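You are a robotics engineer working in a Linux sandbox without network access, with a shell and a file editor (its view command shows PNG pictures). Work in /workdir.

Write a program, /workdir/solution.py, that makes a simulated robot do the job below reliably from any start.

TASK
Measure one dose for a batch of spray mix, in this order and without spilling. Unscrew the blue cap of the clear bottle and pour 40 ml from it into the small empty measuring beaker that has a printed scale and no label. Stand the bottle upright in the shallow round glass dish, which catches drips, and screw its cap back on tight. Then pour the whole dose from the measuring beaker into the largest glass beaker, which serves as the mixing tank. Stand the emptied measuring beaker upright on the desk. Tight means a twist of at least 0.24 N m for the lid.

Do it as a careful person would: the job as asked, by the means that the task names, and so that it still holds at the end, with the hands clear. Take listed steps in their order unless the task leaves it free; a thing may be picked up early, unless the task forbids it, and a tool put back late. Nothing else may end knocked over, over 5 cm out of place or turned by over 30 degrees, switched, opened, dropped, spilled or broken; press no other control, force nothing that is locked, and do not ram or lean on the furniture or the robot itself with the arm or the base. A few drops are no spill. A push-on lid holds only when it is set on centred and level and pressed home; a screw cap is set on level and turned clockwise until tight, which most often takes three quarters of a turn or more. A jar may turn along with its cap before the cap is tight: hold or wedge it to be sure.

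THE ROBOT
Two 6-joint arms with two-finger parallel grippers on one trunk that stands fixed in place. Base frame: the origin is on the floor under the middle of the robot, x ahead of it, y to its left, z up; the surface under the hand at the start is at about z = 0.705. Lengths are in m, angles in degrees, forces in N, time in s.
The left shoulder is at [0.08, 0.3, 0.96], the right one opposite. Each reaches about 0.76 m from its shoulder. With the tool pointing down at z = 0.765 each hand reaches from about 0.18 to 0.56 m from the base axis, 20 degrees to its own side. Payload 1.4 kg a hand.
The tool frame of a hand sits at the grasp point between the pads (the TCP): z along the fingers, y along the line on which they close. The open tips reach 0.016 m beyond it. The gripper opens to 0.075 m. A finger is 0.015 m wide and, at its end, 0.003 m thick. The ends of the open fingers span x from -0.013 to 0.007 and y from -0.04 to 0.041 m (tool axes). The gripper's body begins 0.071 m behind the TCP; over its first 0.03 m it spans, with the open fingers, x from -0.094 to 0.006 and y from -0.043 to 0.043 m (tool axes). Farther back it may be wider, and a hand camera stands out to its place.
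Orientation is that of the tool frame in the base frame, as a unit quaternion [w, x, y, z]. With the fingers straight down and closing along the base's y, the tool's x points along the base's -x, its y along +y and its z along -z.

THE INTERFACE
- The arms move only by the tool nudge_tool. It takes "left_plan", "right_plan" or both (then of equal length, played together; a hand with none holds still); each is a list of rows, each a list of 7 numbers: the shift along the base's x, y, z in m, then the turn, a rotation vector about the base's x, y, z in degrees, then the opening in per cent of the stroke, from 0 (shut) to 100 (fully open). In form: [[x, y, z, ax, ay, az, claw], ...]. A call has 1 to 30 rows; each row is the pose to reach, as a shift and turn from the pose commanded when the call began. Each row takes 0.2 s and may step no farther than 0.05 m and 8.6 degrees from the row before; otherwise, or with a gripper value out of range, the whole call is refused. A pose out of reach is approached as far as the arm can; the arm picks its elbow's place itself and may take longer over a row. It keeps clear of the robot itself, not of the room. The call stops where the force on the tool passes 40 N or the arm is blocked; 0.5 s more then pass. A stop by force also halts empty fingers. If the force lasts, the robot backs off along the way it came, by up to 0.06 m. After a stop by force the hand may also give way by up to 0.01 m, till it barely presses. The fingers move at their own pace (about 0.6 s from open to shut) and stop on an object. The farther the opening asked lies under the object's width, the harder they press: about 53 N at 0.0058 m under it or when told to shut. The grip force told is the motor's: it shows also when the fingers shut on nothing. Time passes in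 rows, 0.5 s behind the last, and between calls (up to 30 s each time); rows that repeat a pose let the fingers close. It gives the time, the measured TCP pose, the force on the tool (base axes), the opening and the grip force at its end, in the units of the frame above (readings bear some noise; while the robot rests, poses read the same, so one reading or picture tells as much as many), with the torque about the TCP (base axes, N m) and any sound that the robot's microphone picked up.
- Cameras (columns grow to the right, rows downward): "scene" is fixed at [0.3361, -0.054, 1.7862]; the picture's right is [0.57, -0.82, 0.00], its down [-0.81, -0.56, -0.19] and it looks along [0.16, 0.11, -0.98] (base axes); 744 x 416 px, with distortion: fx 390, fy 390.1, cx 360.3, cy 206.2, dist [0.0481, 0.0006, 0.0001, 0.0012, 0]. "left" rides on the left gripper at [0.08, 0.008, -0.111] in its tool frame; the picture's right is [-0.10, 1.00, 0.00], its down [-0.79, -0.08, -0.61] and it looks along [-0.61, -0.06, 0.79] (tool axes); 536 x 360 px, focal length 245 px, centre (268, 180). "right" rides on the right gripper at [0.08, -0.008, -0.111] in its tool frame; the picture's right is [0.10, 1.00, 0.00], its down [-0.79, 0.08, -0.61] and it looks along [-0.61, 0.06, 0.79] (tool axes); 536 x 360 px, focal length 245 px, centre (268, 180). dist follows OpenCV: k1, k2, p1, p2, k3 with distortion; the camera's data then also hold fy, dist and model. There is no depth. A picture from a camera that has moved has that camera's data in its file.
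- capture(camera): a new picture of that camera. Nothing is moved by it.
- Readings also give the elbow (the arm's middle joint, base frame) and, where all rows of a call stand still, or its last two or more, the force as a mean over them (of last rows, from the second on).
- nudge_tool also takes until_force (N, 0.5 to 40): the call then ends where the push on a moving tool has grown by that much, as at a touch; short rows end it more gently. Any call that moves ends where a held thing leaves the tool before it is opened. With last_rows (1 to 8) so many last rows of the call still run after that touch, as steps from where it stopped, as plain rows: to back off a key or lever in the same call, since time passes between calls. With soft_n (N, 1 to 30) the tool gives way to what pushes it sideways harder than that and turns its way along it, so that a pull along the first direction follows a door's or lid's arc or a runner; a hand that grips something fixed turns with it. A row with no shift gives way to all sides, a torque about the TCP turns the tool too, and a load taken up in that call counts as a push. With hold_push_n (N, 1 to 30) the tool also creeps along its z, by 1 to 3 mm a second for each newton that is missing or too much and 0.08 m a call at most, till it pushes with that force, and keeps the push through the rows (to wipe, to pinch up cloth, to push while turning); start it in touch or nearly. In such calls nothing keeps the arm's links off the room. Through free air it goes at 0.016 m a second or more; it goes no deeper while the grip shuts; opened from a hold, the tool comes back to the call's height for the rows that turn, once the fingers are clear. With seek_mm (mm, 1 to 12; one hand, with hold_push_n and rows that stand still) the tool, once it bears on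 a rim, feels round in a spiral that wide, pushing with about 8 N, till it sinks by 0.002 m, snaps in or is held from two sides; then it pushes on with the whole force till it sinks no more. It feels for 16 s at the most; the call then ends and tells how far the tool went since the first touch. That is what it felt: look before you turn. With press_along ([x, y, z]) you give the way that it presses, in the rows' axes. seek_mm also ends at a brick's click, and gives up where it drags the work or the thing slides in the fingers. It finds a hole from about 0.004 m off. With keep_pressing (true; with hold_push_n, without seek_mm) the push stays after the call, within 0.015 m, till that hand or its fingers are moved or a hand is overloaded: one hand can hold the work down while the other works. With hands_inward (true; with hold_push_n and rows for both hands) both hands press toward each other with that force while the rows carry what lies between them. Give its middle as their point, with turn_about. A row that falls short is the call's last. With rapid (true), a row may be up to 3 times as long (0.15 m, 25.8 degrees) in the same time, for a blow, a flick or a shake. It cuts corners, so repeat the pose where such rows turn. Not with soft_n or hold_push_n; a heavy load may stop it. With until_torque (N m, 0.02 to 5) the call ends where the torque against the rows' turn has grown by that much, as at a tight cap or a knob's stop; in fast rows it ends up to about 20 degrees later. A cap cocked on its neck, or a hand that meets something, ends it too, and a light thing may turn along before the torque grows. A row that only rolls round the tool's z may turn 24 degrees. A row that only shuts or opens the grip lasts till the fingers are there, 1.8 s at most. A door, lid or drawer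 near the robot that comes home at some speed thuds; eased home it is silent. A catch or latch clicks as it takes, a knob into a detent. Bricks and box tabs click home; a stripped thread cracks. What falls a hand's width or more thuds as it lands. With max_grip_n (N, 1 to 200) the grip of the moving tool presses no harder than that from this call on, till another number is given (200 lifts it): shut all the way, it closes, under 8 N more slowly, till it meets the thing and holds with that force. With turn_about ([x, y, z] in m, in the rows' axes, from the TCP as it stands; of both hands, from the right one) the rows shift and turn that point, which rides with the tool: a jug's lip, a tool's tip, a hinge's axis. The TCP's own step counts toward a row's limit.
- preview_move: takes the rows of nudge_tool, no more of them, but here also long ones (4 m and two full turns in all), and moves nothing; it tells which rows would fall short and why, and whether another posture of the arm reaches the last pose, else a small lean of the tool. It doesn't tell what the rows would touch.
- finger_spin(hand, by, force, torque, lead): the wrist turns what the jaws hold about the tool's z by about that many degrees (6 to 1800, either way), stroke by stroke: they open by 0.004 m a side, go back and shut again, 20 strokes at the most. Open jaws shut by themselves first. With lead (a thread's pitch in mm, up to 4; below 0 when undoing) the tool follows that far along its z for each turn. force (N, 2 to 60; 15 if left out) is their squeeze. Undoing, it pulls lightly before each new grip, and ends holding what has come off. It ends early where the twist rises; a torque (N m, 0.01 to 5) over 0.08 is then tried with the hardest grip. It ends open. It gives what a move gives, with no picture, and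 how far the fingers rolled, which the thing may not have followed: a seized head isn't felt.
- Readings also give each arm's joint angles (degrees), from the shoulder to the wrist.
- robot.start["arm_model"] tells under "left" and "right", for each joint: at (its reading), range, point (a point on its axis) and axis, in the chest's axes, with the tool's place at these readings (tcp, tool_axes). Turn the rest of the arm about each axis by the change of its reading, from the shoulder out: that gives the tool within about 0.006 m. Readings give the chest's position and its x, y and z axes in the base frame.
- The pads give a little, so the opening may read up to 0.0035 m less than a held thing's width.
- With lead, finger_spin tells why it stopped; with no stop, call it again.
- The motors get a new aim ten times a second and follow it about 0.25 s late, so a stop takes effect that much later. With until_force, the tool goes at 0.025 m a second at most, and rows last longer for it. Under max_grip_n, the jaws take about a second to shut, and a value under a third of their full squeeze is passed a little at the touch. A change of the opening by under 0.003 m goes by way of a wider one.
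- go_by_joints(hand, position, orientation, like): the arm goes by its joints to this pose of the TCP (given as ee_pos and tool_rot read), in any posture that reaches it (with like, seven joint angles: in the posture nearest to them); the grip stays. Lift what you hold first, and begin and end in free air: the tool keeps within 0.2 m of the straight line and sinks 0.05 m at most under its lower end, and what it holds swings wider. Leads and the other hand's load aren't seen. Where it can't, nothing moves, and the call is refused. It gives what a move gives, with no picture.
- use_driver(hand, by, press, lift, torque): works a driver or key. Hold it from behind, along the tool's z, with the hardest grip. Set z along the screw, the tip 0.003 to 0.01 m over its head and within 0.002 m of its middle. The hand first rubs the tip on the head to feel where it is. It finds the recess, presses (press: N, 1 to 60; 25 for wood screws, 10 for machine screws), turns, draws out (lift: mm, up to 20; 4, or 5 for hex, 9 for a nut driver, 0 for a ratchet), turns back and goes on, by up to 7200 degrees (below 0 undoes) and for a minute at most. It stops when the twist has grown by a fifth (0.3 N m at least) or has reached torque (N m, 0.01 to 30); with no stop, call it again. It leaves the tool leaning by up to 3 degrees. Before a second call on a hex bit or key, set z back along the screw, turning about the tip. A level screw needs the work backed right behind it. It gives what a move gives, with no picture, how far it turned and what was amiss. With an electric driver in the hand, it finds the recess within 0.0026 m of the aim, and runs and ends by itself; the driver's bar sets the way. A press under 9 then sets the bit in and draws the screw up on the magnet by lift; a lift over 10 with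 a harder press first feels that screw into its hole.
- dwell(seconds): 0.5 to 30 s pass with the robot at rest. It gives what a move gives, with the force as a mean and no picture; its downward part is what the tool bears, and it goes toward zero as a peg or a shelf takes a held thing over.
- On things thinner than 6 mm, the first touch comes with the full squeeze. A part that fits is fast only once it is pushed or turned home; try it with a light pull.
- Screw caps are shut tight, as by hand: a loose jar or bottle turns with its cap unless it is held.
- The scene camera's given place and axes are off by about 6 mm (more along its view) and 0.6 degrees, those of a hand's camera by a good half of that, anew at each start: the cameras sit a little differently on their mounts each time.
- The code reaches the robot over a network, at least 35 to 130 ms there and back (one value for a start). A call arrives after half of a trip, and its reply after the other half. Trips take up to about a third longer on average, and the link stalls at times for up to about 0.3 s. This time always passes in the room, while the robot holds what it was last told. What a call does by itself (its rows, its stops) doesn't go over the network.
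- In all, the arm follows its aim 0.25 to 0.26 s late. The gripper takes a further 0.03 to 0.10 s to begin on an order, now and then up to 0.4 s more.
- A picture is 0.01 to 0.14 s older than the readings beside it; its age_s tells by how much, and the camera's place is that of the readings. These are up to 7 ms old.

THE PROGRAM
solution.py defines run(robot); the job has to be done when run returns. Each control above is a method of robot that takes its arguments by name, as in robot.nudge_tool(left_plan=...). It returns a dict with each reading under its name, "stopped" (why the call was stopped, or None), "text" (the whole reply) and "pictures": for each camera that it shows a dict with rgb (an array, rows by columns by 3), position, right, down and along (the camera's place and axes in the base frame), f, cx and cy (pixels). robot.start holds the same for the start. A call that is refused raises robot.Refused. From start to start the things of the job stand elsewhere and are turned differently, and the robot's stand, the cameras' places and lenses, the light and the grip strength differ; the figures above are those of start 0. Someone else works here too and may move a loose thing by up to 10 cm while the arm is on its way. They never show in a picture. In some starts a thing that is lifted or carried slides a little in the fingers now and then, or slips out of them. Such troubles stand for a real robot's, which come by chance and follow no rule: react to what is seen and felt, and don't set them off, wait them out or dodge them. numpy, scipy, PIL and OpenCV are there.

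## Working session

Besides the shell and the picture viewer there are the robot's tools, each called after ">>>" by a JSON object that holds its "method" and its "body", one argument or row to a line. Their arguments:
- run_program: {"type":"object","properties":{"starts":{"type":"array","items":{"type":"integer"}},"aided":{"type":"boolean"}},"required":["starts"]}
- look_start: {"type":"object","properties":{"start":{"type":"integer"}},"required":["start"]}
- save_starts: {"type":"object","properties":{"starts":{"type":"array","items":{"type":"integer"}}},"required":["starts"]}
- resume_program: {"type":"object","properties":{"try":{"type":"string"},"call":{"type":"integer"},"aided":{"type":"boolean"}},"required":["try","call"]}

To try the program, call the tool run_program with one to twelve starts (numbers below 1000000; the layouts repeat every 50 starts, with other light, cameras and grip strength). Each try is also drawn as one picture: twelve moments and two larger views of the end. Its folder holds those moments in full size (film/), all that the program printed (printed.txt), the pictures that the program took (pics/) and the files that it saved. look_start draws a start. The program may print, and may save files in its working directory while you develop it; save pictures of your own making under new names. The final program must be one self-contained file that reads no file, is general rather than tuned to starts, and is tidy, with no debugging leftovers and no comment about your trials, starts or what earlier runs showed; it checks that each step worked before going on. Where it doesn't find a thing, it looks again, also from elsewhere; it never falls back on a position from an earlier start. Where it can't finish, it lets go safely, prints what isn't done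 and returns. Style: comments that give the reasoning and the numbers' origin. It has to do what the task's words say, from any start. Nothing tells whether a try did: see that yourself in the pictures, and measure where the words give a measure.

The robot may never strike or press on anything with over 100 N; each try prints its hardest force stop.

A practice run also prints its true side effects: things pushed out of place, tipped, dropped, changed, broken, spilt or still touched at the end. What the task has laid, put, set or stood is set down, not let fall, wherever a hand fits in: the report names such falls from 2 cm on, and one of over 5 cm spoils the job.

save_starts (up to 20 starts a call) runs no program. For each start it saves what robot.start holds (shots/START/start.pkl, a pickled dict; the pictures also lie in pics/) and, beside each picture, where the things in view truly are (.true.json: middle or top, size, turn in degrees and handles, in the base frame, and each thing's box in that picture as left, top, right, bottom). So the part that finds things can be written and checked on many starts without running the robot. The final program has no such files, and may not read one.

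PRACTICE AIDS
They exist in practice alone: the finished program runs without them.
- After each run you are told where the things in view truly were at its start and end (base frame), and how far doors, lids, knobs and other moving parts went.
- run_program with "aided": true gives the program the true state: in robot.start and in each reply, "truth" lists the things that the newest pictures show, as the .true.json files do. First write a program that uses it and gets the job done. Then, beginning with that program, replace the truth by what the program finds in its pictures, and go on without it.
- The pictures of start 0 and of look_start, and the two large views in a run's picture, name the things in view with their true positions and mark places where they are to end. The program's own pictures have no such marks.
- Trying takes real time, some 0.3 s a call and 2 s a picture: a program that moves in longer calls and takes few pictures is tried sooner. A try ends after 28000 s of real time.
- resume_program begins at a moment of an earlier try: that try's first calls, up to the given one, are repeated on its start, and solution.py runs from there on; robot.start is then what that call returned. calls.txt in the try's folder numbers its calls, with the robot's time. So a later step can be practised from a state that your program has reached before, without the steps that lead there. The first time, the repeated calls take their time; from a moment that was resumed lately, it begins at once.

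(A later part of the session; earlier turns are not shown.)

```bash
cd /workdir; sed -n 150,222p src/p2_vision.py
```

```text
        add(np.linspace(-1.1, 1.1, 22), shape["foot"], 0.0008, STEP)
    points, tangents, outs, looks = (np.concatenate(part) for part in zip(*parts))
    px = view.pixels(points)
    along = view.pixels(points + 1e-4 * tangents) - px
    normal = np.c_[along[:, 1], -along[:, 0]] / (np.linalg.norm(along, axis=1, keepdims=True) + 1e-12)
    normal *= np.where(((view.pixels(points + 1e-4 * outs) - px) * normal).sum(1) < 0, -1, 1)[:, None]
    return px, normal, looks


def tint(rgb):
    """How blue each pixel is, whatever its brightness."""
    log = np.log(rgb + 12)
    return log[..., 2] - 0.5 * (log[..., 0] + log[..., 1])


class Lines:
    """Finds glassware by how strongly a picture shows each of its lines, from -1 to 1."""
    PAD = 140

    def __init__(self, view):
        def slope(image, dx, dy):
            return cv2.Sobel(image, cv2.CV_32F, dx, dy, ksize=1 if 2 in (dx, dy) else 3)

        def bend(image):
            return [slope(image, 2, 0), slope(image, 1, 1) / 4, slope(image, 0, 2)]
        # Logarithms make it independent of the light; each divisor is the contrast of a faint line of its kind.
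        red, blue = (cv2.GaussianBlur(np.log(view.rgb[..., k] + 12), (0, 0), 0.9) for k in (0, 2))
        bluish = cv2.GaussianBlur(tint(view.rgb), (0, 0), 1.1)
        self.fields = {BLUE_LINE: bend(-bluish / 0.008), DARK_LINE: bend(blue / 0.06),
                       STEP: [slope(red, 1, 0) / 0.16, slope(red, 0, 1) / 0.16]}
        self.view, self.maps = view, {}

    @staticmethod
    def response(look, field, nx, ny):
        """Contrast across the expected line counts, contrast along it speaks for something else."""
        if look == STEP:
            across, along = field[0] * nx + field[1] * ny, field[0] * ny - field[1] * nx
        else:
            across = field[0] * nx * nx + 2 * field[1] * nx * ny + field[2] * ny * ny
            along = field[0] + field[2] - across
        return across / (1 + np.abs(across) + np.abs(along) * (4 if look == DARK_LINE else 2))

    def score(self, name, foot, axis=UP):
        px, normal, looks = outline(self.view, name, foot, axis)
        total = 0.0
        for look in np.unique(looks):
            field = [sample(image, px[looks == look]) for image in self.fields[look]]
            total += self.response(look, field, *normal[looks == look].T).sum()
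        return total / len(px)

    def best_shift(self, name, foot, reach):
        """The best score as the outline is shifted by up to reach pixels, and the foot and axis that go with it."""
        view = self.view
        px, normal, looks = outline(view, name, foot)
        height, width = view.rgb.shape[:2]
        total = np.zeros((2 * reach + 1,) * 2, np.float32)
        ways = np.round(np.arctan2(normal[:, 1], normal[:, 0]) * 8 / np.pi).astype(int) % np.where(looks == STEP, 16, 8)
        for (u, v), way, look in zip(np.round(px).astype(int).tolist(), ways.tolist(), looks.tolist()):
            if -reach < u < width + reach and -reach < v < height + reach:
                if (way, look) not in self.maps:
                    nx, ny = toward(22.5 * way)[:2].astype(np.float32)
                    self.maps[way, look] = np.pad(self.response(look, self.fields[look], nx, ny), self.PAD)
                u, v = u + self.PAD - reach, v + self.PAD - reach
                total += self.maps[way, look][v:v + 2 * reach + 1, u:u + 2 * reach + 1]
        v, u = np.unravel_index(total.argmax(), total.shape)
        # A shift in the picture is a turn about the camera, which leans the thing as well.
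        rim = foot + UP * OUTLINES[name]["circles"][0][1]
        about = swing(rim - view.position, view.ray(view.pixels(rim) + [u - reach, v - reach]))
        return total[v, u] / len(px), view.position + about @ (foot - view.position), about @ UP

    def search(self, name, places, reach):
        """Scores, feet and axes within reach pixels of the places, the best first."""
        return sorted((self.best_shift(name, foot, reach) for foot in places), key=lambda fit: -fit[0])
```

```bash
cd /workdir; sed -n 1,400p src/p4_job.py
```

```text
# --------------------------------------------------------------------------------------------------- job

# The right hand holds the bottle's body from the side, its camera above, looking down on neck and desk. The
# wrist can do that only with the fingers turned well to the left of the arm's bearing.
BOTTLE_LEAN, BOTTLE_GRIP_HEIGHT, BOTTLE_OFFSET = 56.0, 0.066, 68.0
BOTTLE_OFFSETS = (68, 64, 61, 58, 75, 52, 85, 45, 95, 35, 110)
# The left hand takes the cap from the other side, its camera below and level with the neck.
CAP_LEAN, CAP_STROKE, CAP_GRIP_RISE, CAP_CLAW = 45.0, 60.0, 0.004, 72.0
CAP_TORQUE = 0.45  # N m, about twice what counts as tight
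BEAKER_LEAN, BEAKER_GRIP_HEIGHT = 55.0, 0.046
TANK_HEIGHT = STACKS["tank"][0][1]
CARRY_HEIGHT = 0.035  # clears the dish, sag included, and is no long fall
DISH_FLOOR = 0.004
GOOD_FIT = {"beaker": 0.33, "tank": 0.33, "dish": 0.22}  # true matches score about 0.5, chance ones under 0.25
SHOVE = 0.13  # someone may have moved a thing by 0.1, and the cameras disagree by the rest


class Job:
    def __init__(self, robot):
        self.robot, self.readings = robot, dict(robot.start)
        self.left, self.right = (Arm(robot, hand, self.readings) for hand in SIDE)
        self.desk = Desk({"left": self.left, "right": self.right})
        self.feet = self.desk.feet
        self.capped, self.in_dish = True, False
        self.station = None  # where both hands work on the cap: spot, right heading, first left heading
        self.seat = None  # the ring as the left tool has it when its cap rests on the neck, and that tool's turn
        self.screwed = 0.0  # how far the cap has been turned since it was set on
        self.dish_home = None  # the bottle's foot and the right heading when it was stood in the dish
        self.beaker_home = None  # the same for the measuring beaker and the left hand
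        self.dose = 0.0

    # ------------------------------------------------------------------------------------------- finding

    @staticmethod
    def aside(arm):
        """A pose in which the arm hides nothing of the work from the scene camera."""
        side = SIDE[arm.hand]
        if arm.held and arm.held.name != "cap":
            foot = on_desk(arm_base(arm.hand) + 0.36 * toward(-22 * side)) + 0.12 * UP
            return arm.held.standing(foot, -22 * side + (BOTTLE_OFFSET if arm.held.name == "bottle" else 0))
        return np.array([0.19, -0.40 * side, 0.93]), tool_frame(-35 * side, 0)

    def scene(self):
        return View(self.robot.capture(camera="scene")["pictures"]["scene"])

    def survey(self):
        """Takes both arms out of the way, finds the four things from above and sees where the hand cameras sit."""
        arms = (self.left, self.right)
        starts = [arm.pose for arm in arms]
        paths = [[blend(arm.pose, self.aside(arm), share) for share in np.linspace(0.1, 1, 10)] for arm in arms]
        reply = self.robot.nudge_tool(**{arm.hand + "_plan": arm.rows(path, arm.pose) for arm, path in zip(arms, paths)})
        for arm, start, path in zip(arms, starts, paths):
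            arm.book(reply, start, path[-1])
            picture = self.robot.capture(camera=arm.hand)["pictures"][arm.hand]
            arm.camera = camera_place(arm.hand, [self.robot.start["pictures"][arm.hand], picture])
        view = self.scene()
        self.desk.front = front_edge(view)
        self.feet.clear()
        for name in ("bottle", "dish", "tank", "beaker"):
            self.find_from_above(view, name)
        places = np.array(list(self.feet.values()))
        self.desk.back = max(self.feet["beaker"][0] + 0.15, places[:, 0].max() + 0.075)
        self.desk.wall = min(Desk.WALL_Y, places[:, 1].min() - 0.28)

    def find_from_above(self, view, name, near=None):
        """Finds a thing where the hands could work with it; near an earlier place, if it has one."""
        def possible(foot):
            others = [(other, at) for other, at in self.feet.items() if other != name and near is None]
            free = all(apart(foot, at) > STACKS[other][0][0] + 0.5 * STACKS[name][0][0] for other, at in others)
            hands = {"tank": ["left"], "beaker": ["left", "right"]}.get(name, ["right"])
            reached = all(apart(foot, arm_base(hand)) < 0.7 for hand in hands) and foot[0] > self.desk.front - 0.005
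            return free and reached and (near is None or apart(foot, near) < SHOVE + 0.03)
        if name == "bottle":
            found = blue_blobs(view, DESK + MOUTH_HEIGHT)
        else:
            places = [np.array([0.46 + x, y, DESK]) for x, y in grid(0.6, 0.04) if abs(x) < 0.26]
            found = Lines(view).from_above(name, [place for place in places if possible(place)])
            # Seen from above, an empty beaker has the desk's colour, and one with a sample in it hasn't.
            colour = cv2.blur(tint(view.rgb), (5, 5))
            plain = np.median(sample(colour, view.pixels([place for place in places if place[0] > self.desk.front])))
            found = [foot for foot in found if name != "beaker" or
                     sample(colour, view.pixels([foot, foot + 0.015 * UP, foot + 0.03 * UP])).min() > plain - 0.1]
        found = [foot for foot in found if possible(foot)]
        if not found:
            raise Trouble(f"the {name} is not to be seen")
        self.feet[name] = on_desk(found[0])

    def look_again(self, arm, name):
        """Looks for a thing from above, with the arm that sought it out of the way."""
        self.desk.travel(arm, self.aside(arm))
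        self.find_from_above(self.scene(), name, self.feet[name])

    def see_glass(self, view, name, radius=SHOVE):
        """A glass thing in a hand's picture, or None: the point plumb under its rim's middle, and its axis."""
        lines, height = Lines(view), OUTLINES[name]["circles"][0][1]
        for reach in sorted({min(0.03, radius), radius}):
            score, foot, axis = lines.find(name, self.feet[name], reach)
            foot = foot + height * (axis - UP)
            others = [at for other, at in self.feet.items() if other not in (name, "bottle", "beaker")]
            if score > GOOD_FIT[name] and abs(foot[2] - DESK) < 0.045 and all(apart(foot, at) > 0.04 for at in others):
                return foot, axis
        return None

    def see_neck(self, view, radius):
        """The middle of the bottle's ring as the right hand's camera shows it from above, or None."""
        near = self.feet["bottle"] + RING_HEIGHT * UP
        if not self.capped:
            return fit_ring(view, near, radius)
        cap = fit_cap(view, near + CAP_TIGHT * UP, radius, CAP_WITH_RING)
        return None if cap is None else cap - CAP_TIGHT * UP

    def approach(self, arm, name, plan, see):
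        """Goes to where the plan looks at a thing from, until it is seen where the plan took it to be.

        plan() gives a choice that begins with that pose, see(view) the thing's foot and axis or None.
        """
        for _ in range(4):
            choice = plan()
            if choice is None:
                raise Trouble(f"the {arm.hand} hand has no room at the {name}")
            self.desk.travel(arm, choice[0])
            arm.settle(choice[0], 0.008, 1)
            arm.wait(1.1)  # the soft links swing on after the motors have stopped
            view = arm.look()
            seen = see(view)
            if seen is None:
                self.look_again(arm, name)
                continue
            moved, self.feet[name] = apart(seen[0], self.feet[name]), seen[0]
            if moved < 0.04:
                return choice, view, seen[1]
        raise Trouble(f"the {arm.hand} hand's camera does not find the {name}")

    # ------------------------------------------------------------------------------------------ carrying

    @staticmethod
    def raise_load(arm):
        if arm.held_point()[2] < DESK + 0.6 * CARRY_HEIGHT:
            arm.lift(CARRY_HEIGHT)

    def carry(self, arm, spot, heading):
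        """Brings the held thing upright over a spot."""
        self.raise_load(arm)
        goal = arm.held.standing(on_desk(spot) + CARRY_HEIGHT * UP, heading)
        self.desk.travel(arm, goal)
        arm.settle(goal, 0.004, 2)

    def put_down(self, arm, surface=DESK):
        arm.lower_to_touch(arm.pose[0][2] + surface - arm.held_point()[2])
        self.feet[arm.held.name] = arm.held_point()

    def let_go(self, arm):
        """Opens the hand round a thing that stands, and draws it up clear of it."""
        name = arm.held.name
        self.feet[name] = arm.held_point()
        arm.relax(0.004)
        arm.open()
        self.withdraw(arm, name)

    def withdraw(self, arm, name):
        p, R = arm.pose
        top = max(self.feet[name][2] + STACKS[name][-1][1] + 0.05, p[2] + 0.025)
        arm.settle((p + 0.025 * UP, R), 0.006, 2, 0.012)
        posts, other = self.desk.posts(ignore=[name]), self.desk.other_arm(arm)
        options = [(0.05 * back, (np.r_[p[:2], top] - back * toward(arm.heading), R)) for back in (0.02, 0.04, 0.06)]
        arm.settle(roomiest(options, lambda pose: self.desk.room(arm, [pose], posts, other)) or options[0][1], 0.015, 2, 0.025)

    # ---------------------------------------------------------------------------------------- the bottle

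    @staticmethod
    def bottle_headings(foot):
        return [(0.0002 * abs(offset - BOTTLE_OFFSET), bearing("right", foot) + offset) for offset in BOTTLE_OFFSETS]

    def bottle_grip(self, heading, height=BOTTLE_GRIP_HEIGHT):
        """The pads' middle is 3 mm short of the TCP."""
        return self.feet["bottle"] + height * UP + 0.003 * toward(heading), tool_frame(heading, BOTTLE_LEAN, True)

    def take_bottle(self):
        """The open fingers have 4 mm to spare on each side, so they come down over the neck, aimed thrice more."""
        right = self.right
        if right.held:
            return

        def plan():
            posts, other = self.desk.posts(ignore=["bottle"]), self.desk.other_arm(right)
            heading = roomiest(self.bottle_headings(self.feet["bottle"]), lambda h: self.desk.room(
                right, [self.bottle_grip(h, z) for z in (BOTTLE_GRIP_HEIGHT, 0.13, 0.2)], posts, other, STROKE))
            return None if heading is None else (self.bottle_grip(heading, 0.2), heading)

        def see(view):
            neck = self.see_neck(view, SHOVE)
            return None if neck is None else (neck - RING_HEIGHT * UP, UP)
        (_, heading), view, _ = self.approach(right, "bottle", plan, see)
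        neck = self.feet["bottle"] + RING_HEIGHT * UP
        self.feet["bottle"] = right.set_plumb(Lines(view).bottle_axis(neck), neck) - RING_HEIGHT * UP
        for height in (0.135, 0.105, BOTTLE_GRIP_HEIGHT):
            right.settle(self.bottle_grip(heading, height), 0.002, 2, 0.015)
            neck = self.see_neck(right.look(), 0.015)
            if neck is None:
                raise Trouble("the bottle is not under the right hand")
            self.feet["bottle"] = neck - RING_HEIGHT * UP
        right.settle(self.bottle_grip(heading), 0.003, 2)
        right.shut_on("bottle", self.feet["bottle"])
        self.check_bottle_in_hand(standing=True)

    def check_bottle_in_hand(self, standing=False):
        """Sees where the neck is in the hand. A bottle that slid in the air is taken to have turned between the pads."""
        right, held = self.right, self.right.held
        self.feet["bottle"] = right.held_point()
        neck = self.see_neck(right.look(), 0.03) if self.capped else \
            fit_ring(right.look(), right.held_point(RING_HEIGHT), 0.025, right.pose[1] @ held.axis)
        if neck is None:
            raise Trouble("the bottle's neck does not show in the right hand")
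        p, R = right.pose
        if not standing:
            pads = held.foot - (held.foot @ held.axis) * held.axis
            held.axis = unit((neck - p) @ R - pads)
        held.foot = (neck - p) @ R - RING_HEIGHT * held.axis
        self.feet["bottle"] = right.held_point()

    def straighten_bottle(self):
        """Sliding and twisting tip the bottle a little; let go for a moment, it stands straight again."""
        right = self.right
        self.feet["bottle"] = right.held_point()
        right.relax(0.004)
        right.open()
        right.shut_on("bottle", self.feet["bottle"])
        self.check_bottle_in_hand(standing=True)

    # ------------------------------------------------------------------------------------------- the cap

    @staticmethod
    def cap_grip(cap, heading):
        return cap + CAP_GRIP_RISE * UP, tool_frame(heading, CAP_LEAN)

    @staticmethod
    def slide_stops(start, end, count):
        """Feet and headings along a straight way; the fingers keep their angle to the arm's bearing."""
        offsets = [heading - bearing("right", foot) for foot, heading in (start, end)]
        feet = start[0] + np.linspace(0, 1, count + 1)[1:, None] * flat(end[0] - start[0])
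        return [(foot, bearing("right", foot) + offset) for foot, offset in zip(feet, np.linspace(*offsets, count + 1)[1:])]

    def plan_station(self):
        """A spot near the dish that both hands work at well; with the bottle in it, one that it can be slid to.

        The cap goes back on best where it came off, as the arms' errors are then the same.
        """
        left, right, desk = self.left, self.right, self.desk
        here, dish = on_desk(right.held_point()), on_desk(self.feet["dish"])
        usual = self.station[0] if self.station else here
        posts = desk.posts(ignore=["dish"] if self.in_dish else [])
        options, plans = [], {}
        for spot in [usual, here] + [np.array([0.44 + x, y - 0.1, DESK]) for x, y in grid(0.28, 0.02)]:
            reach = apart(spot, arm_base("left"))
            if reach < 0.66 and (spot is here or desk.front + 0.06 < spot[0] < desk.back - 0.06):
                dislike = 0.03 * apart(spot, dish) + 0.15 * max(0.0, reach - 0.57) + 0.004 * (apart(spot, usual) > 0.005)
                options.append((dislike, spot))

        def room(spot):
            way = here + np.linspace(0.1, 1, 10)[:, None] * (spot - here) if self.in_dish else spot[None]
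            gap = gap_to_posts(np.c_[way, np.full(len(way), STACKS["dish"][0][0])], posts)
            if gap < 0.012:
                return gap - 0.012
            best = -1.0
            for offset in (68, 58, 80):
                end = spot, bearing("right", spot) + offset
                stops = self.slide_stops((here, right.heading), end, 3) if self.in_dish else [end]
                poses = [right.held.standing(*stop) for stop in stops]
                holding = min(gap, desk.room(right, poses, posts, NOTHING))
                for sweep in (-45, -25, -65) if holding > max(0.0, best) + 0.003 else ():
                    first = bearing("left", spot) + sweep
                    cap = spot + (RING_HEIGHT + CAP_TIGHT) * UP
                    strokes = [self.cap_grip(cap, first + CAP_STROKE * k / 2) for k in range(3)]
                    value = min(holding, 0.005 + desk.room(left, strokes + [raised(strokes[2], 0.05)], posts,
                                                           desk.balls(right, poses[-1])[0], 0.055))
                    if value > best + 0.003:
                        best, plans[tuple(spot)] = value, (*end, first)
                    if best > 0.027:
                        return best
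            return best
        spot = roomiest(options, room)
        if spot is None:
            raise Trouble("there is no spot at which both hands can work on the cap")
        self.station = plans[tuple(spot)]

    def see_cap(self, near, radius):
        view = self.left.look()
        for shape in (CAP_ALONE, CAP_WITH_RING):
            cap = fit_cap(view, near, radius, shape)
            if cap is not None:
                return cap
        raise Trouble("the left hand's camera does not find the cap")

    def grip_cap(self, near, heading):
        """Shuts the left hand, which stands round the cap, on it."""
        cap = self.see_cap(near, 0.015)
        self.left.settle(self.cap_grip(cap, heading), 0.002, 2)
        self.left.shut_on("cap", cap - 0.008 * UP)

    def reach_for_cap(self, heading):
        left, cap = self.left, self.right.held_point(RING_HEIGHT + CAP_TIGHT)
        before = self.cap_grip(cap + 0.035 * (UP - toward(heading)), heading)
        self.desk.travel(left, before)
        left.settle(before, 0.003, 2)
        left.wait(0.9)
        cap = self.see_cap(cap, 0.04)
        left.settle(self.cap_grip(cap, heading), 0.003, 2)
        self.grip_cap(cap, heading)

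    def twist(self, angle, end, pace=7.5, **options):
        """Turns the left hand about the upright while its TCP goes to end; tells whether that was stopped."""
        p, R = self.left.pose
        shares = np.linspace(0, 1, int(np.ceil(abs(angle) / pace)) + 1)[1:]
        return self.left.play([(p + share * (end - p), turn(UP, share * angle) @ R) for share in shares], **options)

    def regrip_cap(self, heading):
        left = self.left
        left.open(CAP_CLAW)
        self.twist(heading - left.heading, left.pose[0], 8.4)
        self.grip_cap(left.pose[0] - CAP_GRIP_RISE * UP, heading)

    def see_ring(self, near, radius):
        return fit_ring(self.left.look(), near, radius, under_cap=True)

    def uncap(self):
        right = self.right
        if not self.capped:
            return
        self.take_bottle()
        self.plan_station()
        spot, heading, first = self.station
        if apart(spot, right.held_point()) > 0.005 or abs(heading - right.heading) > 6:
            self.carry(right, spot, heading)
            self.put_down(right)
            self.straighten_bottle()
        self.reach_for_cap(first)
        self.unscrew(first)

    def unscrew(self, first):
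        """Every stroke ends where the first began, so that the bottle is not drawn aside little by little."""
        left = self.left
        home = left.pose[0]
        for stroke in range(1, 13):
            self.twist(CAP_STROKE, np.r_[home[:2], left.pose[0][2] + 0.0005])
            # The thread runs for three quarters of a turn or more. From then on a light pull shows if it is free.
            if stroke * CAP_STROKE >= 300 and self.pull_cap():
                return
            self.regrip_cap(first)
        raise Trouble("the cap does not come off")

    def pull_cap(self):
        left = self.left
        ring = self.see_ring(left.held_point(0.008 - CAP_LOOSE), 0.012)
        if ring is None:
            return False
        p, R = left.pose
        seat = (ring - p) @ R
        left.shift(0.03 * UP, 0.008)
        ring = self.see_ring(ring, 0.015)
        if ring is None or (seat - (ring - left.pose[0]) @ left.pose[1]) @ (UP @ R) < 0.005:
            left.shift(-0.03 * UP, 0.01)
            return False
        self.capped, self.seat = False, (seat, R)
        left.held = Held("cap", (p, R), p + R @ seat + (CAP_LOOSE - 0.008) * UP)
        left.settle((p + 0.03 * UP, R), 0.004, 2)
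        left.shift(0.02 * UP - 0.04 * toward(left.heading), 0.025)
        return True

    def seat_cap(self):
        """Lowers the cap in short steps, each aimed anew: joints that keep moving one way have no backlash."""
        left, (seat, R) = self.left, self.seat
        R = turn(UP, self.station[2] + CAP_STROKE - azimuth_of(R[:, 2])) @ R
        ring = self.right.held_point(RING_HEIGHT)

        def off_seat(radius):
            """The shift of the hand that would put the cap where it rested on the neck."""
            nonlocal ring
            ring = self.see_ring(ring, radius)
            if ring is None:
                raise Trouble("the left hand's camera does not find the bottle's neck")
            return ring - left.pose[0] - left.pose[1] @ seat
        above = ring + 0.045 * UP - R @ seat, R
        self.desk.travel(left, above)
        # Range is what a camera judges worst, so further tries aim a little short and a little long.
        for bias in (0.0, 0.0, 0.002, -0.002):
            left.settle(above, 0.004, 2)
            left.wait(0.9)
            for _ in range(12):
                miss = off_seat(0.035)
                across, height = flat(miss) + bias * toward(left.heading), -miss[2]
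                # The cap's skirt meets the neck 9 mm above its seat.
                if height < 0.0135 and np.linalg.norm(across) < 0.0012:
                    break
                down = np.clip(height - 0.011 - 1.5 * max(0.0, np.linalg.norm(across) - 0.002), 0.0, 0.008)
                left.play([(left.pose[0] + across - down * UP, R)])
            above = raised(left.pose, 0.025)
            left.shift(-(height + 0.004) * UP, 0.004)
            if -off_seat(0.015)[2] < 0.003:
                return
```

```bash
cd /workdir; sed -n 400,740p src/p4_job.py
```

```text
                return
            left.play([left.pose] * 3, may_stop=True, hold_push_n=5, seek_mm=4, press_along=[0, 0, -1])
            if -off_seat(0.015)[2] < 0.003:
                return
        left.settle(above, 0.004, 2)
        raise Trouble("the cap does not go over the neck")

    def screw_tight(self, heading):
        """Tight is where a second grip, too, meets the torque at once."""
        left, right = self.left, self.right
        home, stopped = left.pose[0], False
        for _ in range(13):
            before, stopped_before = left.heading - right.heading, stopped
            stopped = self.twist(-CAP_STROKE, np.r_[home[:2], left.pose[0][2] - 0.0015], 7.5 if self.screwed < 170 else 4.0,
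                                 may_stop=True, until_torque=CAP_TORQUE)
            turned = before - (left.heading - right.heading)
            self.screwed += turned
            if stopped and stopped_before and turned < 22:
                return
            self.regrip_cap(heading)
        raise Trouble("the cap turns without getting tight")

    def recap(self):
        left = self.left
        self.take_bottle()
        self.plan_station()
        spot, heading, first = self.station
        self.slide_dish(spot, heading)
        self.straighten_bottle()
        if left.held:
            self.seat_cap()
            self.capped, self.screwed = True, 0.0
        else:
            self.reach_for_cap(first + CAP_STROKE)
        self.screw_tight(first + CAP_STROKE)
        if self.screwed < 200:  # the thread is longer than that
            self.regrip_cap(first)
            self.unscrew(first)
            raise Trouble("the cap jammed on the neck and was taken off again")
        left.open()
        self.withdraw(left, "bottle")

    # ------------------------------------------------------------------------------------------ the dish

    def stand_in_dish(self):
        right, desk = self.right, self.desk
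        if self.in_dish:
            return
        self.take_bottle()

        def plan():
            dish, posts = on_desk(self.feet["dish"]), desk.posts(ignore=["dish"])
            heading = roomiest(self.bottle_headings(dish), lambda h: desk.room(
                right, [right.held.standing(dish + z * UP, h) for z in (DISH_FLOOR, CARRY_HEIGHT)], posts, NOTHING))
            if heading is None:
                return None
            # Short of the dish the camera has it in view beside the bottle.
            posts, other = desk.posts(), desk.other_arm(right)
            options = [(0.0001 * abs(side) + 0.05 * abs(z - 0.05),
                        right.held.standing(dish - 0.09 * toward(heading + side) + z * UP, heading))
                       for side in range(-90, 91, 30) for z in (0.05, 0.1)]
            pose = roomiest(options, lambda pose: desk.room(right, [pose], posts, other))
            return None if pose is None else (pose, heading)
        self.raise_load(right)
        (_, heading), _, _ = self.approach(right, "dish", plan, lambda view: self.see_glass(view, "dish"))
        self.check_bottle_in_hand()
        for _ in range(2):
            # The bottle has 9 mm to spare on each side; the dish shows through it as long as it hangs above.
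            above = right.held.standing(self.feet["dish"] + 0.03 * UP, heading)
            desk.travel(right, above)
            right.settle(above, 0.003, 2)
            seen = self.see_glass(right.look(), "dish", 0.02)
            if seen is None:
                raise Trouble("the dish is not under the bottle")
            self.feet["dish"] = seen[0]
            if apart(seen[0], right.held_point()) < 0.008:
                break
        right.settle(right.held.standing(self.feet["dish"] + 0.025 * UP, heading), 0.002, 2)
        self.put_down(right, self.feet["dish"][2] + DISH_FLOOR)
        self.in_dish, self.dish_home = True, (right.held_point(), right.heading)

    def slide_dish(self, spot, heading):
        """Slides the bottle, which takes its dish along and turns it. It bears on the desk only lightly."""
        right = self.right
        start = right.held_point(), right.heading
        count = int(np.ceil(max(apart(spot, start[0]) / 0.07, abs(heading - start[1]) / 20, 1)))
        stops = self.slide_stops(start, (spot, heading), count)
        for stop in stops + stops[-1:]:
            p, R = right.held.standing(*stop)
            p[2] = right.pose[0][2] + np.clip(right.pose[0][2] - right.aim[0][2], -0.02, 0.02) - 0.002
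            right.follow([(p, R)], 0.01, 4.0)
            self.feet["dish"] = self.feet["bottle"] = right.held_point()

    def return_dish(self):
        right = self.right
        self.take_bottle()
        self.desk.travel(self.left, self.aside(self.left))
        self.straighten_bottle()
        self.slide_dish(*self.dish_home)
        self.let_go(right)
        self.desk.travel(right, self.aside(right))
        self.find_from_above(self.scene(), "bottle", self.dish_home[0])
        if apart(self.feet["bottle"], self.dish_home[0]) > 0.04:
            raise Trouble("the bottle is not where the dish belongs")

    # ------------------------------------------------------------------------------------------ the dose

    def plan_pour(self):
        """Where the left camera sees both the neck and the liquid, and how the right hand tips the bottle."""
        left, right, desk = self.left, self.right, self.desk
        foot = on_desk(self.feet["beaker"])
        rim, posts, beside = foot + Gauge.RIM_HEIGHT * UP, desk.posts(), desk.posts(ignore=["beaker"])
        wanted = np.vstack([circle(rim, UP, 0.032, 6), circle(foot, UP, 0.028, 6), rim + 0.055 * UP])
        # From 35 degrees above, the desk is the liquid's background; from close by, a millilitre is most of a pixel.
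        views = []
        for azimuth, elevation, distance, sidelong, lean in itertools.product(
                range(0, 181, 15), (36, 29, 44), (0.17, 0.2, 0.24), (-45, -30, 0, 30, 45), (25, 40, 55)):
            camera = foot + 0.025 * UP + distance * turn(toward(azimuth - 90), elevation) @ toward(azimuth)
            R = tool_frame(azimuth + 180 + sidelong, lean)
            pose = camera - R @ left.camera, R
            if in_plain_view("left", *pose, wanted):
                sight = np.vstack([camera + np.linspace(0.1, 0.8, 6)[:, None] * (end - camera) for end in (foot, rim)])
                behind = np.c_[foot - np.outer([0.04, 0.08], toward(azimuth)), [0.025, 0.025]]
                dislike = 0.0004 * abs(elevation - 36) + 0.1 * (distance - 0.17) + 0.005 * (gap_to_posts(behind, beside) < 0)
                views.append((dislike, azimuth, pose, np.c_[sight, np.full(12, 0.015)]))
        plans = {}

        def room(way):
            azimuth, heading = way
            poses = [bottle_tipped(right.held, rim, heading, azimuth, tilt) for tilt in (98, 85, 70, 50, 25, 0)]
            gap = desk.room(right, poses, posts, NOTHING, load_posts=beside)
            if gap < 0.004:
                return gap
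            sweep, pouring = desk.other_arm(left, poses), desk.balls(right, poses[1])[0]

            def view_room(view):
                return min(desk.room(left, [view[0]], posts, sweep), gap_to_posts(view[1], beside) + 0.02,
                           gap_to_balls(view[1], pouring) + 0.02)
            # The ring is fitted best from within 65 degrees of its axis.
            view = roomiest([(dislike + 0.0001 * abs(azimuth - 45 - at), (pose, sight))
                             for dislike, at, pose, sight in views if abs(azimuth - at) < 70], view_room)
            if view is None:
                return -1.0
            plans[way] = view[0], heading, azimuth
            return min(gap, view_room(view))
        ahead = bearing("right", foot)
        way = roomiest([(0.00015 * (abs(offset - 100) + abs(between - 35)), (ahead + offset, ahead + offset - between))
                        for offset in (100, 85, 115, 70, 130, 55) for between in (35, 20, 50)], room, enough=0.025)
        return plans.get(way)

    def pour_dose(self):
        left, right = self.left, self.right
        self.take_bottle()
        seen = []

        def see(view):
            """At long reach the camera's reading leans by degrees; turned back by them, the beaker is where it truly is."""
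            found = self.see_glass(view, "beaker")
            if found is None:
                return None
            seen[:] = found[0] + Gauge.RIM_HEIGHT * UP, found[1]
            return on_desk(view.position + swing(seen[1], UP) @ (seen[0] - view.position)), UP
        (_, heading, azimuth), _, _ = self.approach(left, "beaker", self.plan_pour, see)
        pour = Pour(left, right, heading, azimuth, self.feet["beaker"] + Gauge.RIM_HEIGHT * UP, *seen)
        self.raise_load(right)
        self.desk.travel(right, pour.pose(0))
        self.check_bottle_in_hand()
        try:
            self.dose = pour.meter()
        finally:
            if right.held:
                pour.tip_to(0)
        print(f"The measuring beaker holds {self.dose:.1f} ml.")

    # ------------------------------------------------------------------------------------------ the tank

    @staticmethod
    def beaker_tipped(held, rim, heading, azimuth, tilt):
        """The lip stays inside the tank's near rim, as low as the beaker's own wall allows."""
        wall = min(0.072 * np.cos(np.radians(tilt)), 0.034 / np.tan(np.radians(max(tilt, 1))))
        lip = rim + (0.024 + max(0.0, wall)) * UP - 0.014 * toward(azimuth)
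        return held.pouring(lip, heading, azimuth, tilt, 0.072, 0.025)

    def plan_emptying(self, held):
        """A pose that shows the tank, the heading and the azimuth to tip toward, and the room that this has."""
        left, desk, foot = self.left, self.desk, on_desk(self.feet["tank"])
        rim, posts, other = foot + TANK_HEIGHT * UP, desk.posts(ignore=["beaker"]), desk.other_arm(left)
        beside = desk.posts(ignore=["beaker", "tank"])

        def room(way):
            poses = [self.beaker_tipped(held, rim, *way, tilt) for tilt in (120, 105, 85, 60, 30, 0)]
            return desk.room(left, poses, posts, other, WIDTHS["beaker"], held, beside)
        # Tipped partly forward, the beaker pours clear of the lower finger.
        ahead = bearing("left", foot)
        way = roomiest([(0.00002 * abs(offset) + 0.0001 * abs(abs(between) - 35), (ahead + offset, ahead + offset + between))
                        for offset in range(-90, 91, 15) for between in (-35, 35, -20, 20, -50, 50)], room, enough=0.02)
        if way is None:
            return None
        # The camera looks level. Tipped forward by 25 degrees, far from spilling, it has the tank below and beside the beaker.
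        wanted, options = np.vstack([circle(rim, UP, 0.05, 8), foot + 0.04 * UP]), []
        for turned, sidelong, distance, elevation in itertools.product(
                range(-75, 76, 15), (-28, 28), (0.22, 0.19, 0.26), (36, 44, 29)):
            heading = way[0] + turned
            R = turn(toward(heading + 90), 25) @ held.standing(foot, heading)[1]
            camera = rim - distance * turn(toward(heading + sidelong + 90), elevation) @ toward(heading + sidelong)
            pose = camera - R @ left.camera, R
            if in_plain_view("left", *pose, wanted):
                options.append((0.00008 * abs(turned) + 0.1 * abs(distance - 0.22) + 0.0004 * abs(elevation - 36), pose))
        pose = roomiest(options, lambda pose: desk.room(left, [pose], posts, other, WIDTHS["beaker"], held))
        return None if pose is None else (pose, *way, room(way))

    def beaker_grip(self, heading, back=0.0, up=0.0):
        return (self.feet["beaker"] + (BEAKER_GRIP_HEIGHT + up) * UP + (0.003 - back) * toward(heading),
                tool_frame(heading, BEAKER_LEAN))

    def take_beaker(self):
        left, desk = self.left, self.desk
        if left.held:
            return

        def plan():
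            posts, other = desk.posts(ignore=["beaker"]), desk.other_arm(left)
            ahead = bearing("left", self.feet["beaker"])
            heading = roomiest([(0.00005 * abs(offset), ahead + offset) for offset in range(-90, 91, 10)], lambda h: desk.room(
                left, [self.beaker_grip(h, *by) for by in ((0, 0), (0.015, 0.03), (0.05, 0.08))], posts, other, STROKE))
            return None if heading is None else (self.beaker_grip(heading, 0.05, 0.08), heading)
        (_, heading), _, axis = self.approach(left, "beaker", plan, lambda view: self.see_glass(view, "beaker"))
        self.feet["beaker"] = left.set_plumb(axis, self.feet["beaker"] + Gauge.RIM_HEIGHT * UP) - Gauge.RIM_HEIGHT * UP
        left.settle(self.beaker_grip(heading, 0.015, 0.03), 0.003, 2, 0.015)
        seen = self.see_glass(left.look(), "beaker", 0.015)
        if seen is None:
            raise Trouble("the measuring beaker is not before the left hand")
        self.feet["beaker"] = seen[0]
        left.settle(self.beaker_grip(heading), 0.002, 3, 0.012)
        left.shut_on("beaker", self.feet["beaker"], max_grip_n=30)  # thin glass
        self.beaker_home = self.feet["beaker"], left.heading

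    def empty_beaker(self):
        left = self.left
        self.take_beaker()
        self.raise_load(left)
        (_, heading, azimuth, _), _, _ = self.approach(left, "tank", lambda: self.plan_emptying(left.held),
                                                       lambda view: self.see_glass(view, "tank"))

        def tipped(*tilts):
            return [self.beaker_tipped(left.held, self.feet["tank"] + TANK_HEIGHT * UP, heading, azimuth, tilt) for tilt in tilts]
        self.desk.travel(left, *tipped(20))
        left.settle(*tipped(20), 0.004, 2)
        self.see_glass(left.look(), "tank", 0.02)
        left.follow(tipped(30, 40, 45), 0.02, 7.0)
        left.settle(*tipped(45), 0.004, 2)
        seen = self.see_glass(left.look(), "tank", 0.02)
        if seen is not None:
            self.feet["tank"] = seen[0]
        # 40 ml reach the lip at about 65 degrees and are out by 95; the rest drains the last drops.
        left.follow(tipped(*range(50, 96, 5)), 0.02, 3.5)
        left.follow(tipped(*range(100, 121, 5)), 0.02, 6.0)
        left.wait(2.0)
        left.follow(tipped(*range(110, -1, -10)), 0.03, 8.0)

    def stand_beaker(self):
        left = self.left
        if left.held:
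            self.carry(left, *self.beaker_home)
            self.put_down(left, self.beaker_home[0][2])
            self.let_go(left)
        left.settle(self.beaker_grip(self.beaker_home[1], 0.05, 0.08), 0.01, 1)
        view = left.look()
        seen = self.see_glass(view, "beaker", 0.03)
        self.desk.travel(left, self.aside(left))
        if seen is None:
            self.find_from_above(self.scene(), "beaker", self.feet["beaker"])
        elif (Gauge(view, seen[0] + Gauge.RIM_HEIGHT * UP, seen[1]).volume() or 0.0) > 8:
            self.empty_beaker()
            raise Trouble("the measuring beaker was not empty")

    # ------------------------------------------------------------------------------------------- trouble

    def recover(self, trouble):
        """Brings the hands back to where a step can begin anew."""
        if isinstance(trouble, Slipped) and trouble.name != "cap":
            self.feet[trouble.name] = on_desk(trouble.arm.lost_at)
        for arm in (self.left, self.right):
            if arm.held and arm.held.name == "cap" and self.capped:
                arm.held = None
            if not arm.held and arm.pose[0][2] < DESK + 0.18:
                arm.open()
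                self.withdraw(arm, min(self.feet, key=lambda name: apart(self.feet[name], arm.pose[0]) - STACKS[name][-1][1] / 9))

    def set_aside(self, arm):
        """Stands what a hand holds on the nearest free spot of the desk, unless it stands already, and lets go."""
        desk, here = self.desk, arm.held_point()
        if here[2] > DESK + 0.02:
            posts, other, offset = desk.posts(), desk.other_arm(arm), BOTTLE_OFFSET if arm is self.right else 0.0
            spots = [np.array([x, y, DESK]) for x in np.arange(desk.front + 0.06, desk.back - 0.06, 0.03) for y in np.arange(-0.4, 0.4, 0.03)]
            options = [(0.05 * apart(spot, here), (spot, bearing(arm.hand, spot) + offset)) for spot in spots]
            place = roomiest(options, lambda place: desk.room(arm, [arm.held.standing(*place)], posts, other), least=0.0)
            if place is None:
                raise Trouble(f"there is no free spot for the {arm.held.name}")
            self.carry(arm, *place)
            self.put_down(arm)
        self.let_go(arm)

    def attempt(self, name, step, tries=3):
        """Tells whether the step was done."""
        for _ in range(tries):
            try:
                step()
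                return True
            except (Trouble, self.robot.Refused) as trouble:
                print(f"While trying to {name}: {trouble}")
                try:
                    self.recover(trouble)
                except (Trouble, self.robot.Refused) as further:
                    print(f"While drawing back: {further}")
        return False

    def give_up(self):
        for arm in (self.right, self.left):
            self.attempt(f"free the {arm.hand} hand", lambda: arm.held and self.set_aside(arm))


def run(robot):
    job = Job(robot)
    steps = [("find the things", job.survey),
             ("unscrew the cap", job.uncap),
             ("pour 40 ml into the measuring beaker", job.pour_dose),
             ("stand the bottle in the dish", job.stand_in_dish),
             ("screw the cap on tight", job.recap),
             ("slide the dish back to its place", job.return_dish),
             ("pour the dose into the tank", job.empty_beaker),
             ("stand the measuring beaker on the desk", job.stand_beaker)]
    while steps and job.attempt(*steps[0]):
        steps.pop(0)
    if steps:
        job.give_up()
    print("Not done: " + "; ".join(name for name, _ in steps) + "." if steps else "The job is done.")
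```

```bash
cd /workdir; cat dev/u.py; cat dev/c2.py; cat dev/wrap.py; cat dev/mk.sh; ls runs; nproc
```

```text
import sys,pickle,glob,time
for _f in ('p1_geometry','p2_vision'): exec(compile(open('/workdir/src/%s.py'%_f).read(),_f,'exec'))
np.set_printoptions(precision=1,suppress=True,linewidth=200)
N=dict(beaker="one hundred millilitre beaker", dish="petri dish", tank="large beaker",bottle="working methanol bottle",cap="lid")
def tp(d,h):
    w,x,y,z=d[h+'_tool_rot'];return np.array(d[h+'_ee_pos']),Rotation.from_quat([x,y,z,w]).as_matrix()
def load(f,mount=None):
    if not f.endswith('.pkl'): f=glob.glob(f+'*.pkl')[0]
    d=pickle.load(open(f,'rb'));cam=list(d['pictures'])[0]
    if cam=='scene': return View(d['pictures'][cam]),d
    p,R=tp(d,cam);return View(d['pictures'][cam],p+R@(mount or d['mount'])[cam],CAMERA_AXES[cam]@R.T),d
def true(d,k): return np.array(d['T'][N[k]]['centre'])
def look_at(v,c,size=(240,330),scale=0.00033):
    a=unit(c-v.position);r=unit(np.cross(a,UP));u=np.cross(r,a)
    X,Y=np.meshgrid(np.arange(size[0])-size[0]/2,size[1]/2-np.arange(size[1]))
    px=v.pixels(c+scale*(X[...,None]*r+Y[...,None]*u)).astype(np.float32)
    return cv2.remap(v.rgb,px[...,0],px[...,1],cv2.INTER_CUBIC).clip(0,255).astype(np.uint8)[...,::-1].copy()
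def sheet(ims,cols):
    while len(ims)%cols: ims.append(ims[0]*0)
    cv2.imwrite('/workdir/pics/z.png',np.vstack([np.hstack(ims[i:i+cols]) for i in range(0,len(ims),cols)]))
class Run:
    def __init__(s,name):
        f=open('/workdir/runs/%s/rec.pkl'%name,'rb');s.start=pickle.load(f);s.calls=[None];s.V={};s.name=name
        try:
            while True: s.calls.append(pickle.load(f))
        except (EOFError,pickle.UnpicklingError): pass
        try:
            f=open('/workdir/runs/%s/views.pkl'%name,'rb')
            while True: k,*r=pickle.load(f);s.V[k]=r
        except (EOFError,FileNotFoundError): pass
        s.log={int(l.split()[0]):l for l in open('/workdir/runs/%s/log.txt'%name) if l[0].isdigit()}
    def pics(s,*words): return [k for k,l in s.log.items() if 'PIC' in l and all(w in l for w in words)]
    def view(s,k):
        pic=list(s.calls[k][2]['pictures'].values())[0]
        return View(pic,*s.V[k][:2]) if k in s.V else View(pic)
    def true(s,k,name):
        for j in range(k,0,-1):
            for t in s.calls[j][2].get('truth') or []:
                if t['name']==N[name]: return np.array(t['centre'])
    def raw(s,k,scale=1.0):
        im=s.view(k).rgb.astype(np.uint8)[...,::-1]
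        im=cv2.resize(im[::-1,::-1] if k in s.V else im,None,fx=scale,fy=scale,interpolation=cv2.INTER_AREA)
        return tag(im,k)
def tag(im,t):
    im=im.copy();cv2.putText(im,str(t),(3,12),0,0.45,(0,255,255),1);return im
def crop(v,c,half=70,z=3,img=None,pts=()):
    u,w=np.round(v.pixels(c)).astype(int)
    im=np.pad(v.rgb if img is None else img,((200,200),(200,200),(0,0)))[w+200-half:w+200+half,u+200-half:u+200+half]
    im=cv2.resize(im.clip(0,255).astype(np.uint8)[...,::-1],None,fx=z,fy=z,interpolation=cv2.INTER_CUBIC)
    for p,col in pts:
        for x,y in p: cv2.circle(im,(int((x-u+half+.5)*z),int((y-w+half+.5)*z)),1,col,-1)
    return im[::-1,::-1].copy()
def grey(a,k): return np.dstack([128+k*(a-np.median(a))]*3)
from u import *
import re
def cap_edge2(view, blob, margin, hull):
    close = cv2.distanceTransform((~blob).astype(np.uint8), cv2.DIST_L2, 3) < margin
    mask = ((blueness(view.rgb) > 0.25) & close).astype(np.uint8)
    contours = cv2.findContours(mask, cv2.RETR_EXTERNAL, cv2.CHAIN_APPROX_NONE)[0]
    edge = np.vstack([contour[:, 0] for contour in contours if len(contour) > 15]).astype(float)
    edge = edge[outside_hull(edge, edge) > -hull]
    normal = np.array([outside_hull(edge, edge + d) - outside_hull(edge, edge - d) for d in 3 * np.eye(2)]).T
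    normal /= np.linalg.norm(normal, axis=1, keepdims=True) + 1e-9
    steps = np.arange(-2.0, 3.6, 0.25)
    profile = sample(blue_excess(view.rgb), edge[:, None] + steps[:, None] * normal[:, None])
    inner, outer = profile[:, :5].max(1), profile[:, -3:].mean(1)
    share = np.clip((profile - outer[:, None]) / np.maximum(inner - outer, 1)[:, None], 0, 1)
    offset = steps[0] + 0.25 * (np.maximum.accumulate(share[:, ::-1], 1).sum(1) - 0.5)
    inside = np.all((edge > 4) & (edge < np.array(mask.shape[::-1]) - 5), axis=1)
    return (edge + offset[:, None] * normal)[inside & (inner - outer > 15)]
def cap_from_side(view, near, radius):
    size = CAP_RADIUS * view.scale(near)
    disc = cv2.getStructuringElement(cv2.MORPH_ELLIPSE, (int(0.55 * size) | 1,) * 2)
    _, _, stats, middles = cv2.connectedComponentsWithStats(cv2.morphologyEx((blueness(view.rgb) > 0.25).astype(np.uint8), cv2.MORPH_OPEN, disc))
    excess, fits = blue_excess(view.rgb), []
    for (_, _, width, _, _), pixel in zip(stats[1:], middles[1:]):
        ray = view.ray(pixel)
        start = view.position + ray * view.f * 2 * CAP_RADIUS / width / (ray @ view.axes[2])
        if np.linalg.norm(start - near) > radius + 0.05: continue
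        front = unit(flat(-ray));side = np.cross(UP, front)
        tangent = np.arccos(CAP_RADIUS / apart(start, view.position))
        near_arc, far_arc = np.linspace(-tangent, tangent, 22)[1:-1], np.linspace(-tangent, tangent - 2 * np.pi, 22)[1:-1]
        top = far_arc if view.position[2] > start[2] + 0.008 else near_arc
        rises = np.linspace(-0.006, 0.005, 10)
        angles = np.r_[near_arc, np.full(10, tangent), top[::-1], np.full(10, -tangent)]
        heights = np.r_[np.full(20, -0.008), rises, np.full(20, 0.0077), rises[::-1]]
        spokes = np.outer(np.cos(angles), front) + np.outer(np.sin(angles), side)
        body = CAP_RADIUS * spokes + np.outer(heights, UP)
        tangents = np.where((np.abs(heights) > 0.007)[:, None], np.cross(UP, spokes), UP)
        def outline(v): return view.pixels(v[:3] + body @ turn(front, v[3]).T)
        pose = np.r_[start, 0.0]
        for reach in (7, 5, 4, 3.5, 3.5):
            px = outline(pose)
            along = view.pixels(pose[:3] + (body + 1e-4 * tangents) @ turn(front, pose[3]).T) - px
            normal = np.c_[along[:, 1], -along[:, 0]] / np.linalg.norm(along, axis=1, keepdims=True)
            normal *= np.sign(((px - px.mean(0)) * normal).sum(1))[:, None]
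            steps = np.linspace(-reach, reach, 29)
            profile = sample(excess, px[:, None] + steps[:, None] * normal[:, None])
            inner, outer = np.median(profile[:, :7], axis=1), profile[:, 7:].min(1)
            share = np.clip((profile - outer[:, None]) / np.maximum(inner - outer, 1)[:, None] * 2 - .5, 0, 1)
            share[:, :4] = 1
            target = px + normal * (steps[0] + (steps[1] - steps[0]) * (np.minimum.accumulate(share, 1).sum(1) - 0.5))[:, None]
            seen = (inner - outer > 15) & (outer < 0.6 * inner)
            fit = least_squares(lambda v: np.r_[((outline(v) - target) * normal).sum(1) * seen, (v[:3] - start) / 0.02, v[3] / 12], pose, loss="cauchy", f_scale=0.15 * reach, x_scale=[.001, .001, .001, 1])
            pose = fit.x
        good = (seen & (np.abs(fit.fun[:-4]) < 1.0)).mean()
        fits.append((good, pose))
    return max(fits, key=lambda f: f[0]) if fits else (0, None)
if __name__=='__main__':
  for n in sys.argv[1:]:
    r=Run(n);rows=[];bad=[]
    for k in r.pics('PIC left','cap'):
        if k not in r.V: continue
        v=r.view(k);p,R=r.V[k][2];t=r.true(k,'cap');h=unit(flat(R[:,2]));Q=np.array([h,np.cross(UP,h),UP])
        if np.linalg.norm(t-p)>.09: continue
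        t0=time.time();g,x=cap_from_side(v,t,.03);o=fit_cap(v,t,.04,CAP_ALONE)
        if x is None: print(k,None);continue
        rows.append(np.r_[g*100,Q@(x[:3]-t)*1000,x[3],(Q@(x[:3]-o)*1000 if o is not None else [np.nan]*3)])
        if g<.6 or o is None or np.abs(rows[-1][5:]).max()>3.5: bad.append((k,rows[-1]))
    rows=np.array(rows);print(n,len(rows),'min good',rows[:,0].min().round(),'median',np.nanmedian(rows,0),'sd',np.nanstd(rows,0),'%.2fs'%(time.time()-t0))
    for b in bad[:6]: print('   ',*b)


# ---- development wrapper
import sys as _sys, pickle as _pickle
REPLAY = globals().get("REPLAY")
_N = {"working methanol bottle": "B", "lid": "L", "one hundred millilitre beaker": "b", "petri dish": "D", "large beaker": "T"}
def _f(v, k=1000): return "(" + ",".join("%.0f" % (k * x) for x in v) + ")"
def _g(v): return "None" if v is None else "(" + ",".join("%.1f" % (1000 * x) for x in v) + ")"
class Dev:
    def __init__(s, robot, replay=None):
        s.robot, s.k, s.old, s.last, s.T, s.t = robot, 0, [], {}, {}, 0
        s.Refused = getattr(robot, "Refused", RuntimeError)
        s.start = getattr(robot, "start", None)
        if replay:
            with open("/workdir/runs/%s/rec.pkl" % replay[0], "rb") as f:
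                s.start = _pickle.load(f)
                while len(s.old) < replay[1]:
                    try: s.old.append(_pickle.load(f))
                    except EOFError: break
        s.f = open("rec.pkl" if robot is not None else "/dev/null", "wb")
        s.out = open("log.txt" if robot is not None else "/workdir/dev/replay.txt", "w")
        s.views = open("views.pkl" if robot is not None else "/workdir/runs/%s/views.pkl" % replay[0], "wb")
        _pickle.dump(s.start, s.f)
    def log(s, *a):
        print(*a, file=s.out, flush=True)
    def chain(s):
        f, names = _sys._getframe(2), []
        while f:
            n = f.f_code.co_name
            if n not in ("run", "<module>", "play", "follow", "call", "<lambda>", "look", "<listcomp>", "wrapped", "attempt") and "self" in f.f_locals and type(f.f_locals["self"]).__name__ in ("Job", "Arm", "Desk", "Pour"): names.append(n)
            f = f.f_back
        return ">".join(names[::-1])
    def __getattr__(s, name):
        def call(**kw):
            if s.k < len(s.old):
                n, _, r = s.old[s.k]
                assert n == name, ("replay differs", s.k, n, name)
            elif s.robot is None:
                raise SystemExit("end of replay")
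            else:
                r = getattr(s.robot, name)(**kw)
            s.k += 1
            _pickle.dump((name, kw, r), s.f); s.f.flush()
            s.t = r.get("time", s.t)
            line = "%d t%.0f %s " % (s.k, s.t, s.chain())
            if name == "capture": line += "PIC " + kw["camera"]
            for h in ("left", "right"):
                if h + "_plan" in kw:
                    rows = kw[h + "_plan"]
                    line += "%s%d d%s r%s c%.0f ->%s F%s M%s o%.1f " % (h[0].upper(), len(rows), _f(rows[-1][:3]), _f(rows[-1][3:6], 1), rows[-1][6], _f(r[h + "_ee_pos"]), _f(r[h + "_ft_force"], 1), _f(r[h + "_torque"], 100), 1000 * r[h + "_opening"])
            line += " ".join("%s=%s" % kv for kv in kw.items() if not kv[0].endswith("_plan") and kv[0] != "camera")
            if r.get("stopped"): line += " STOP:" + str(r["stopped"])
            extra = [l for l in r["text"].split("\n") if l.strip() and not l.startswith(("time", "left_", "right_", "chest", "left joints", "right joints", "taken"))]
            if extra: line += " TXT:" + " ".join(extra)[:200]
            for t in r.get("truth") or []:
                k = _N.get(t["name"])
                if k:
                    s.T[k] = t
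                    v = np.r_[1000 * np.array(t["centre"]), t.get("tilt", 0) or 0, (t.get("yaw", 0) or 0) / 3]
                    if k not in s.last or np.abs(v - s.last[k]).max() > 1.01:
                        s.last[k] = v; line += " |%s%s t%.0f y%.0f" % (k, _f(v[:3], 1), v[3], 3 * v[4])
            s.log(line)
            return r
        return call
def _spy(owner, name, show):
    inner = owner[name] if isinstance(owner, dict) else getattr(owner, name)
    def wrapped(*a, **kw):
        out = inner(*a, **kw)
        try: DEV.log("    %s %s" % (name, show(out, *a, **kw)))
        except Exception as e: DEV.log("    %s ?%r" % (name, e))
        return out
    if isinstance(owner, dict): owner[name] = wrapped
    else: setattr(owner, name, wrapped)
_spy(globals(), "fit_ring", lambda o, v, near, *a, **k: "near%s -> %s" % (_g(near), _g(o)))
_spy(globals(), "fit_cap", lambda o, v, near, *a, **k: "near%s -> %s" % (_g(near), _g(o)))
_spy(Lines, "find", lambda o, s, name, near, r: "%s near%s r%.2f -> %.2f %s axis%s" % (name, _f(near), r, o[0], _g(o[1]), _f(o[2][:2], 57)))
_spy(Lines, "bottle_axis", lambda o, *a: _f(o[:2], 57))
_spy(Gauge, "volume", lambda o, g: "%s calm %.2f %s" % (o and round(o, 1), g.clearness, _g(g.fitted[5:]) if o else ""))
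_spy(Pour, "tip_to", lambda o, p, *a: "%.1f read %.2f" % (p.tilt, angle_between(p.right.pose[1] @ p.right.held.axis, UP)))
_spy(Pour, "watch", lambda o, p: "rim%s" % _g(p.rim))
_spy(Job, "survey", lambda o, j: str({k: _f(v[:2]) for k, v in j.feet.items()}) + " front %.3f back %.3f cams %s %s" % (j.desk.front, j.desk.back, _g(j.left.camera), _g(j.right.camera)))
_spy(Job, "plan_station", lambda o, j: "%s %.0f %.0f" % (_f(j.station[0][:2]), *j.station[1:]))
_spy(Job, "recover", lambda o, j, t: "TROUBLE " + str(t))
def _keep(o, arm):
    _pickle.dump((DEV.k, o.position, o.axes, arm.pose, arm.held and (arm.held.name, arm.held.foot, arm.held.axis)), DEV.views); DEV.views.flush()
_look = Arm.look
def look(self):
    o = _look(self); _keep(o, self); return o
Arm.look = look
_job_run = run
def run(robot):
    global DEV
    DEV = Dev(robot, REPLAY)
    _job_run(DEV)
#!/bin/bash
# mk.sh [folder call] : dev build;  extra patches in dev/extra.py
cd /workdir
cat src/p1_*.py src/p2_*.py src/p3_*.py src/p3b_*.py src/p4_*.py > solution.py
[ -n "$1" ] && echo "REPLAY = ('$1', $2)" >> solution.py
[ -f dev/extra.py ] && cat dev/extra.py >> solution.py
cat dev/wrap.py >> solution.py
python -c "compile(open('solution.py').read(),'s','exec')"
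002_start1
003_start7
004_start7
005_start7
006_start7
007_start7
008_start7
009_start52
009_start55
009_start58
009_start59
009_start62
009_start64
009_start65
009_start67
009_start68
009_start69
010_start0
010_start12
010_start18
010_start7
011_start1
011_start18
011_start3
011_start9
2
```

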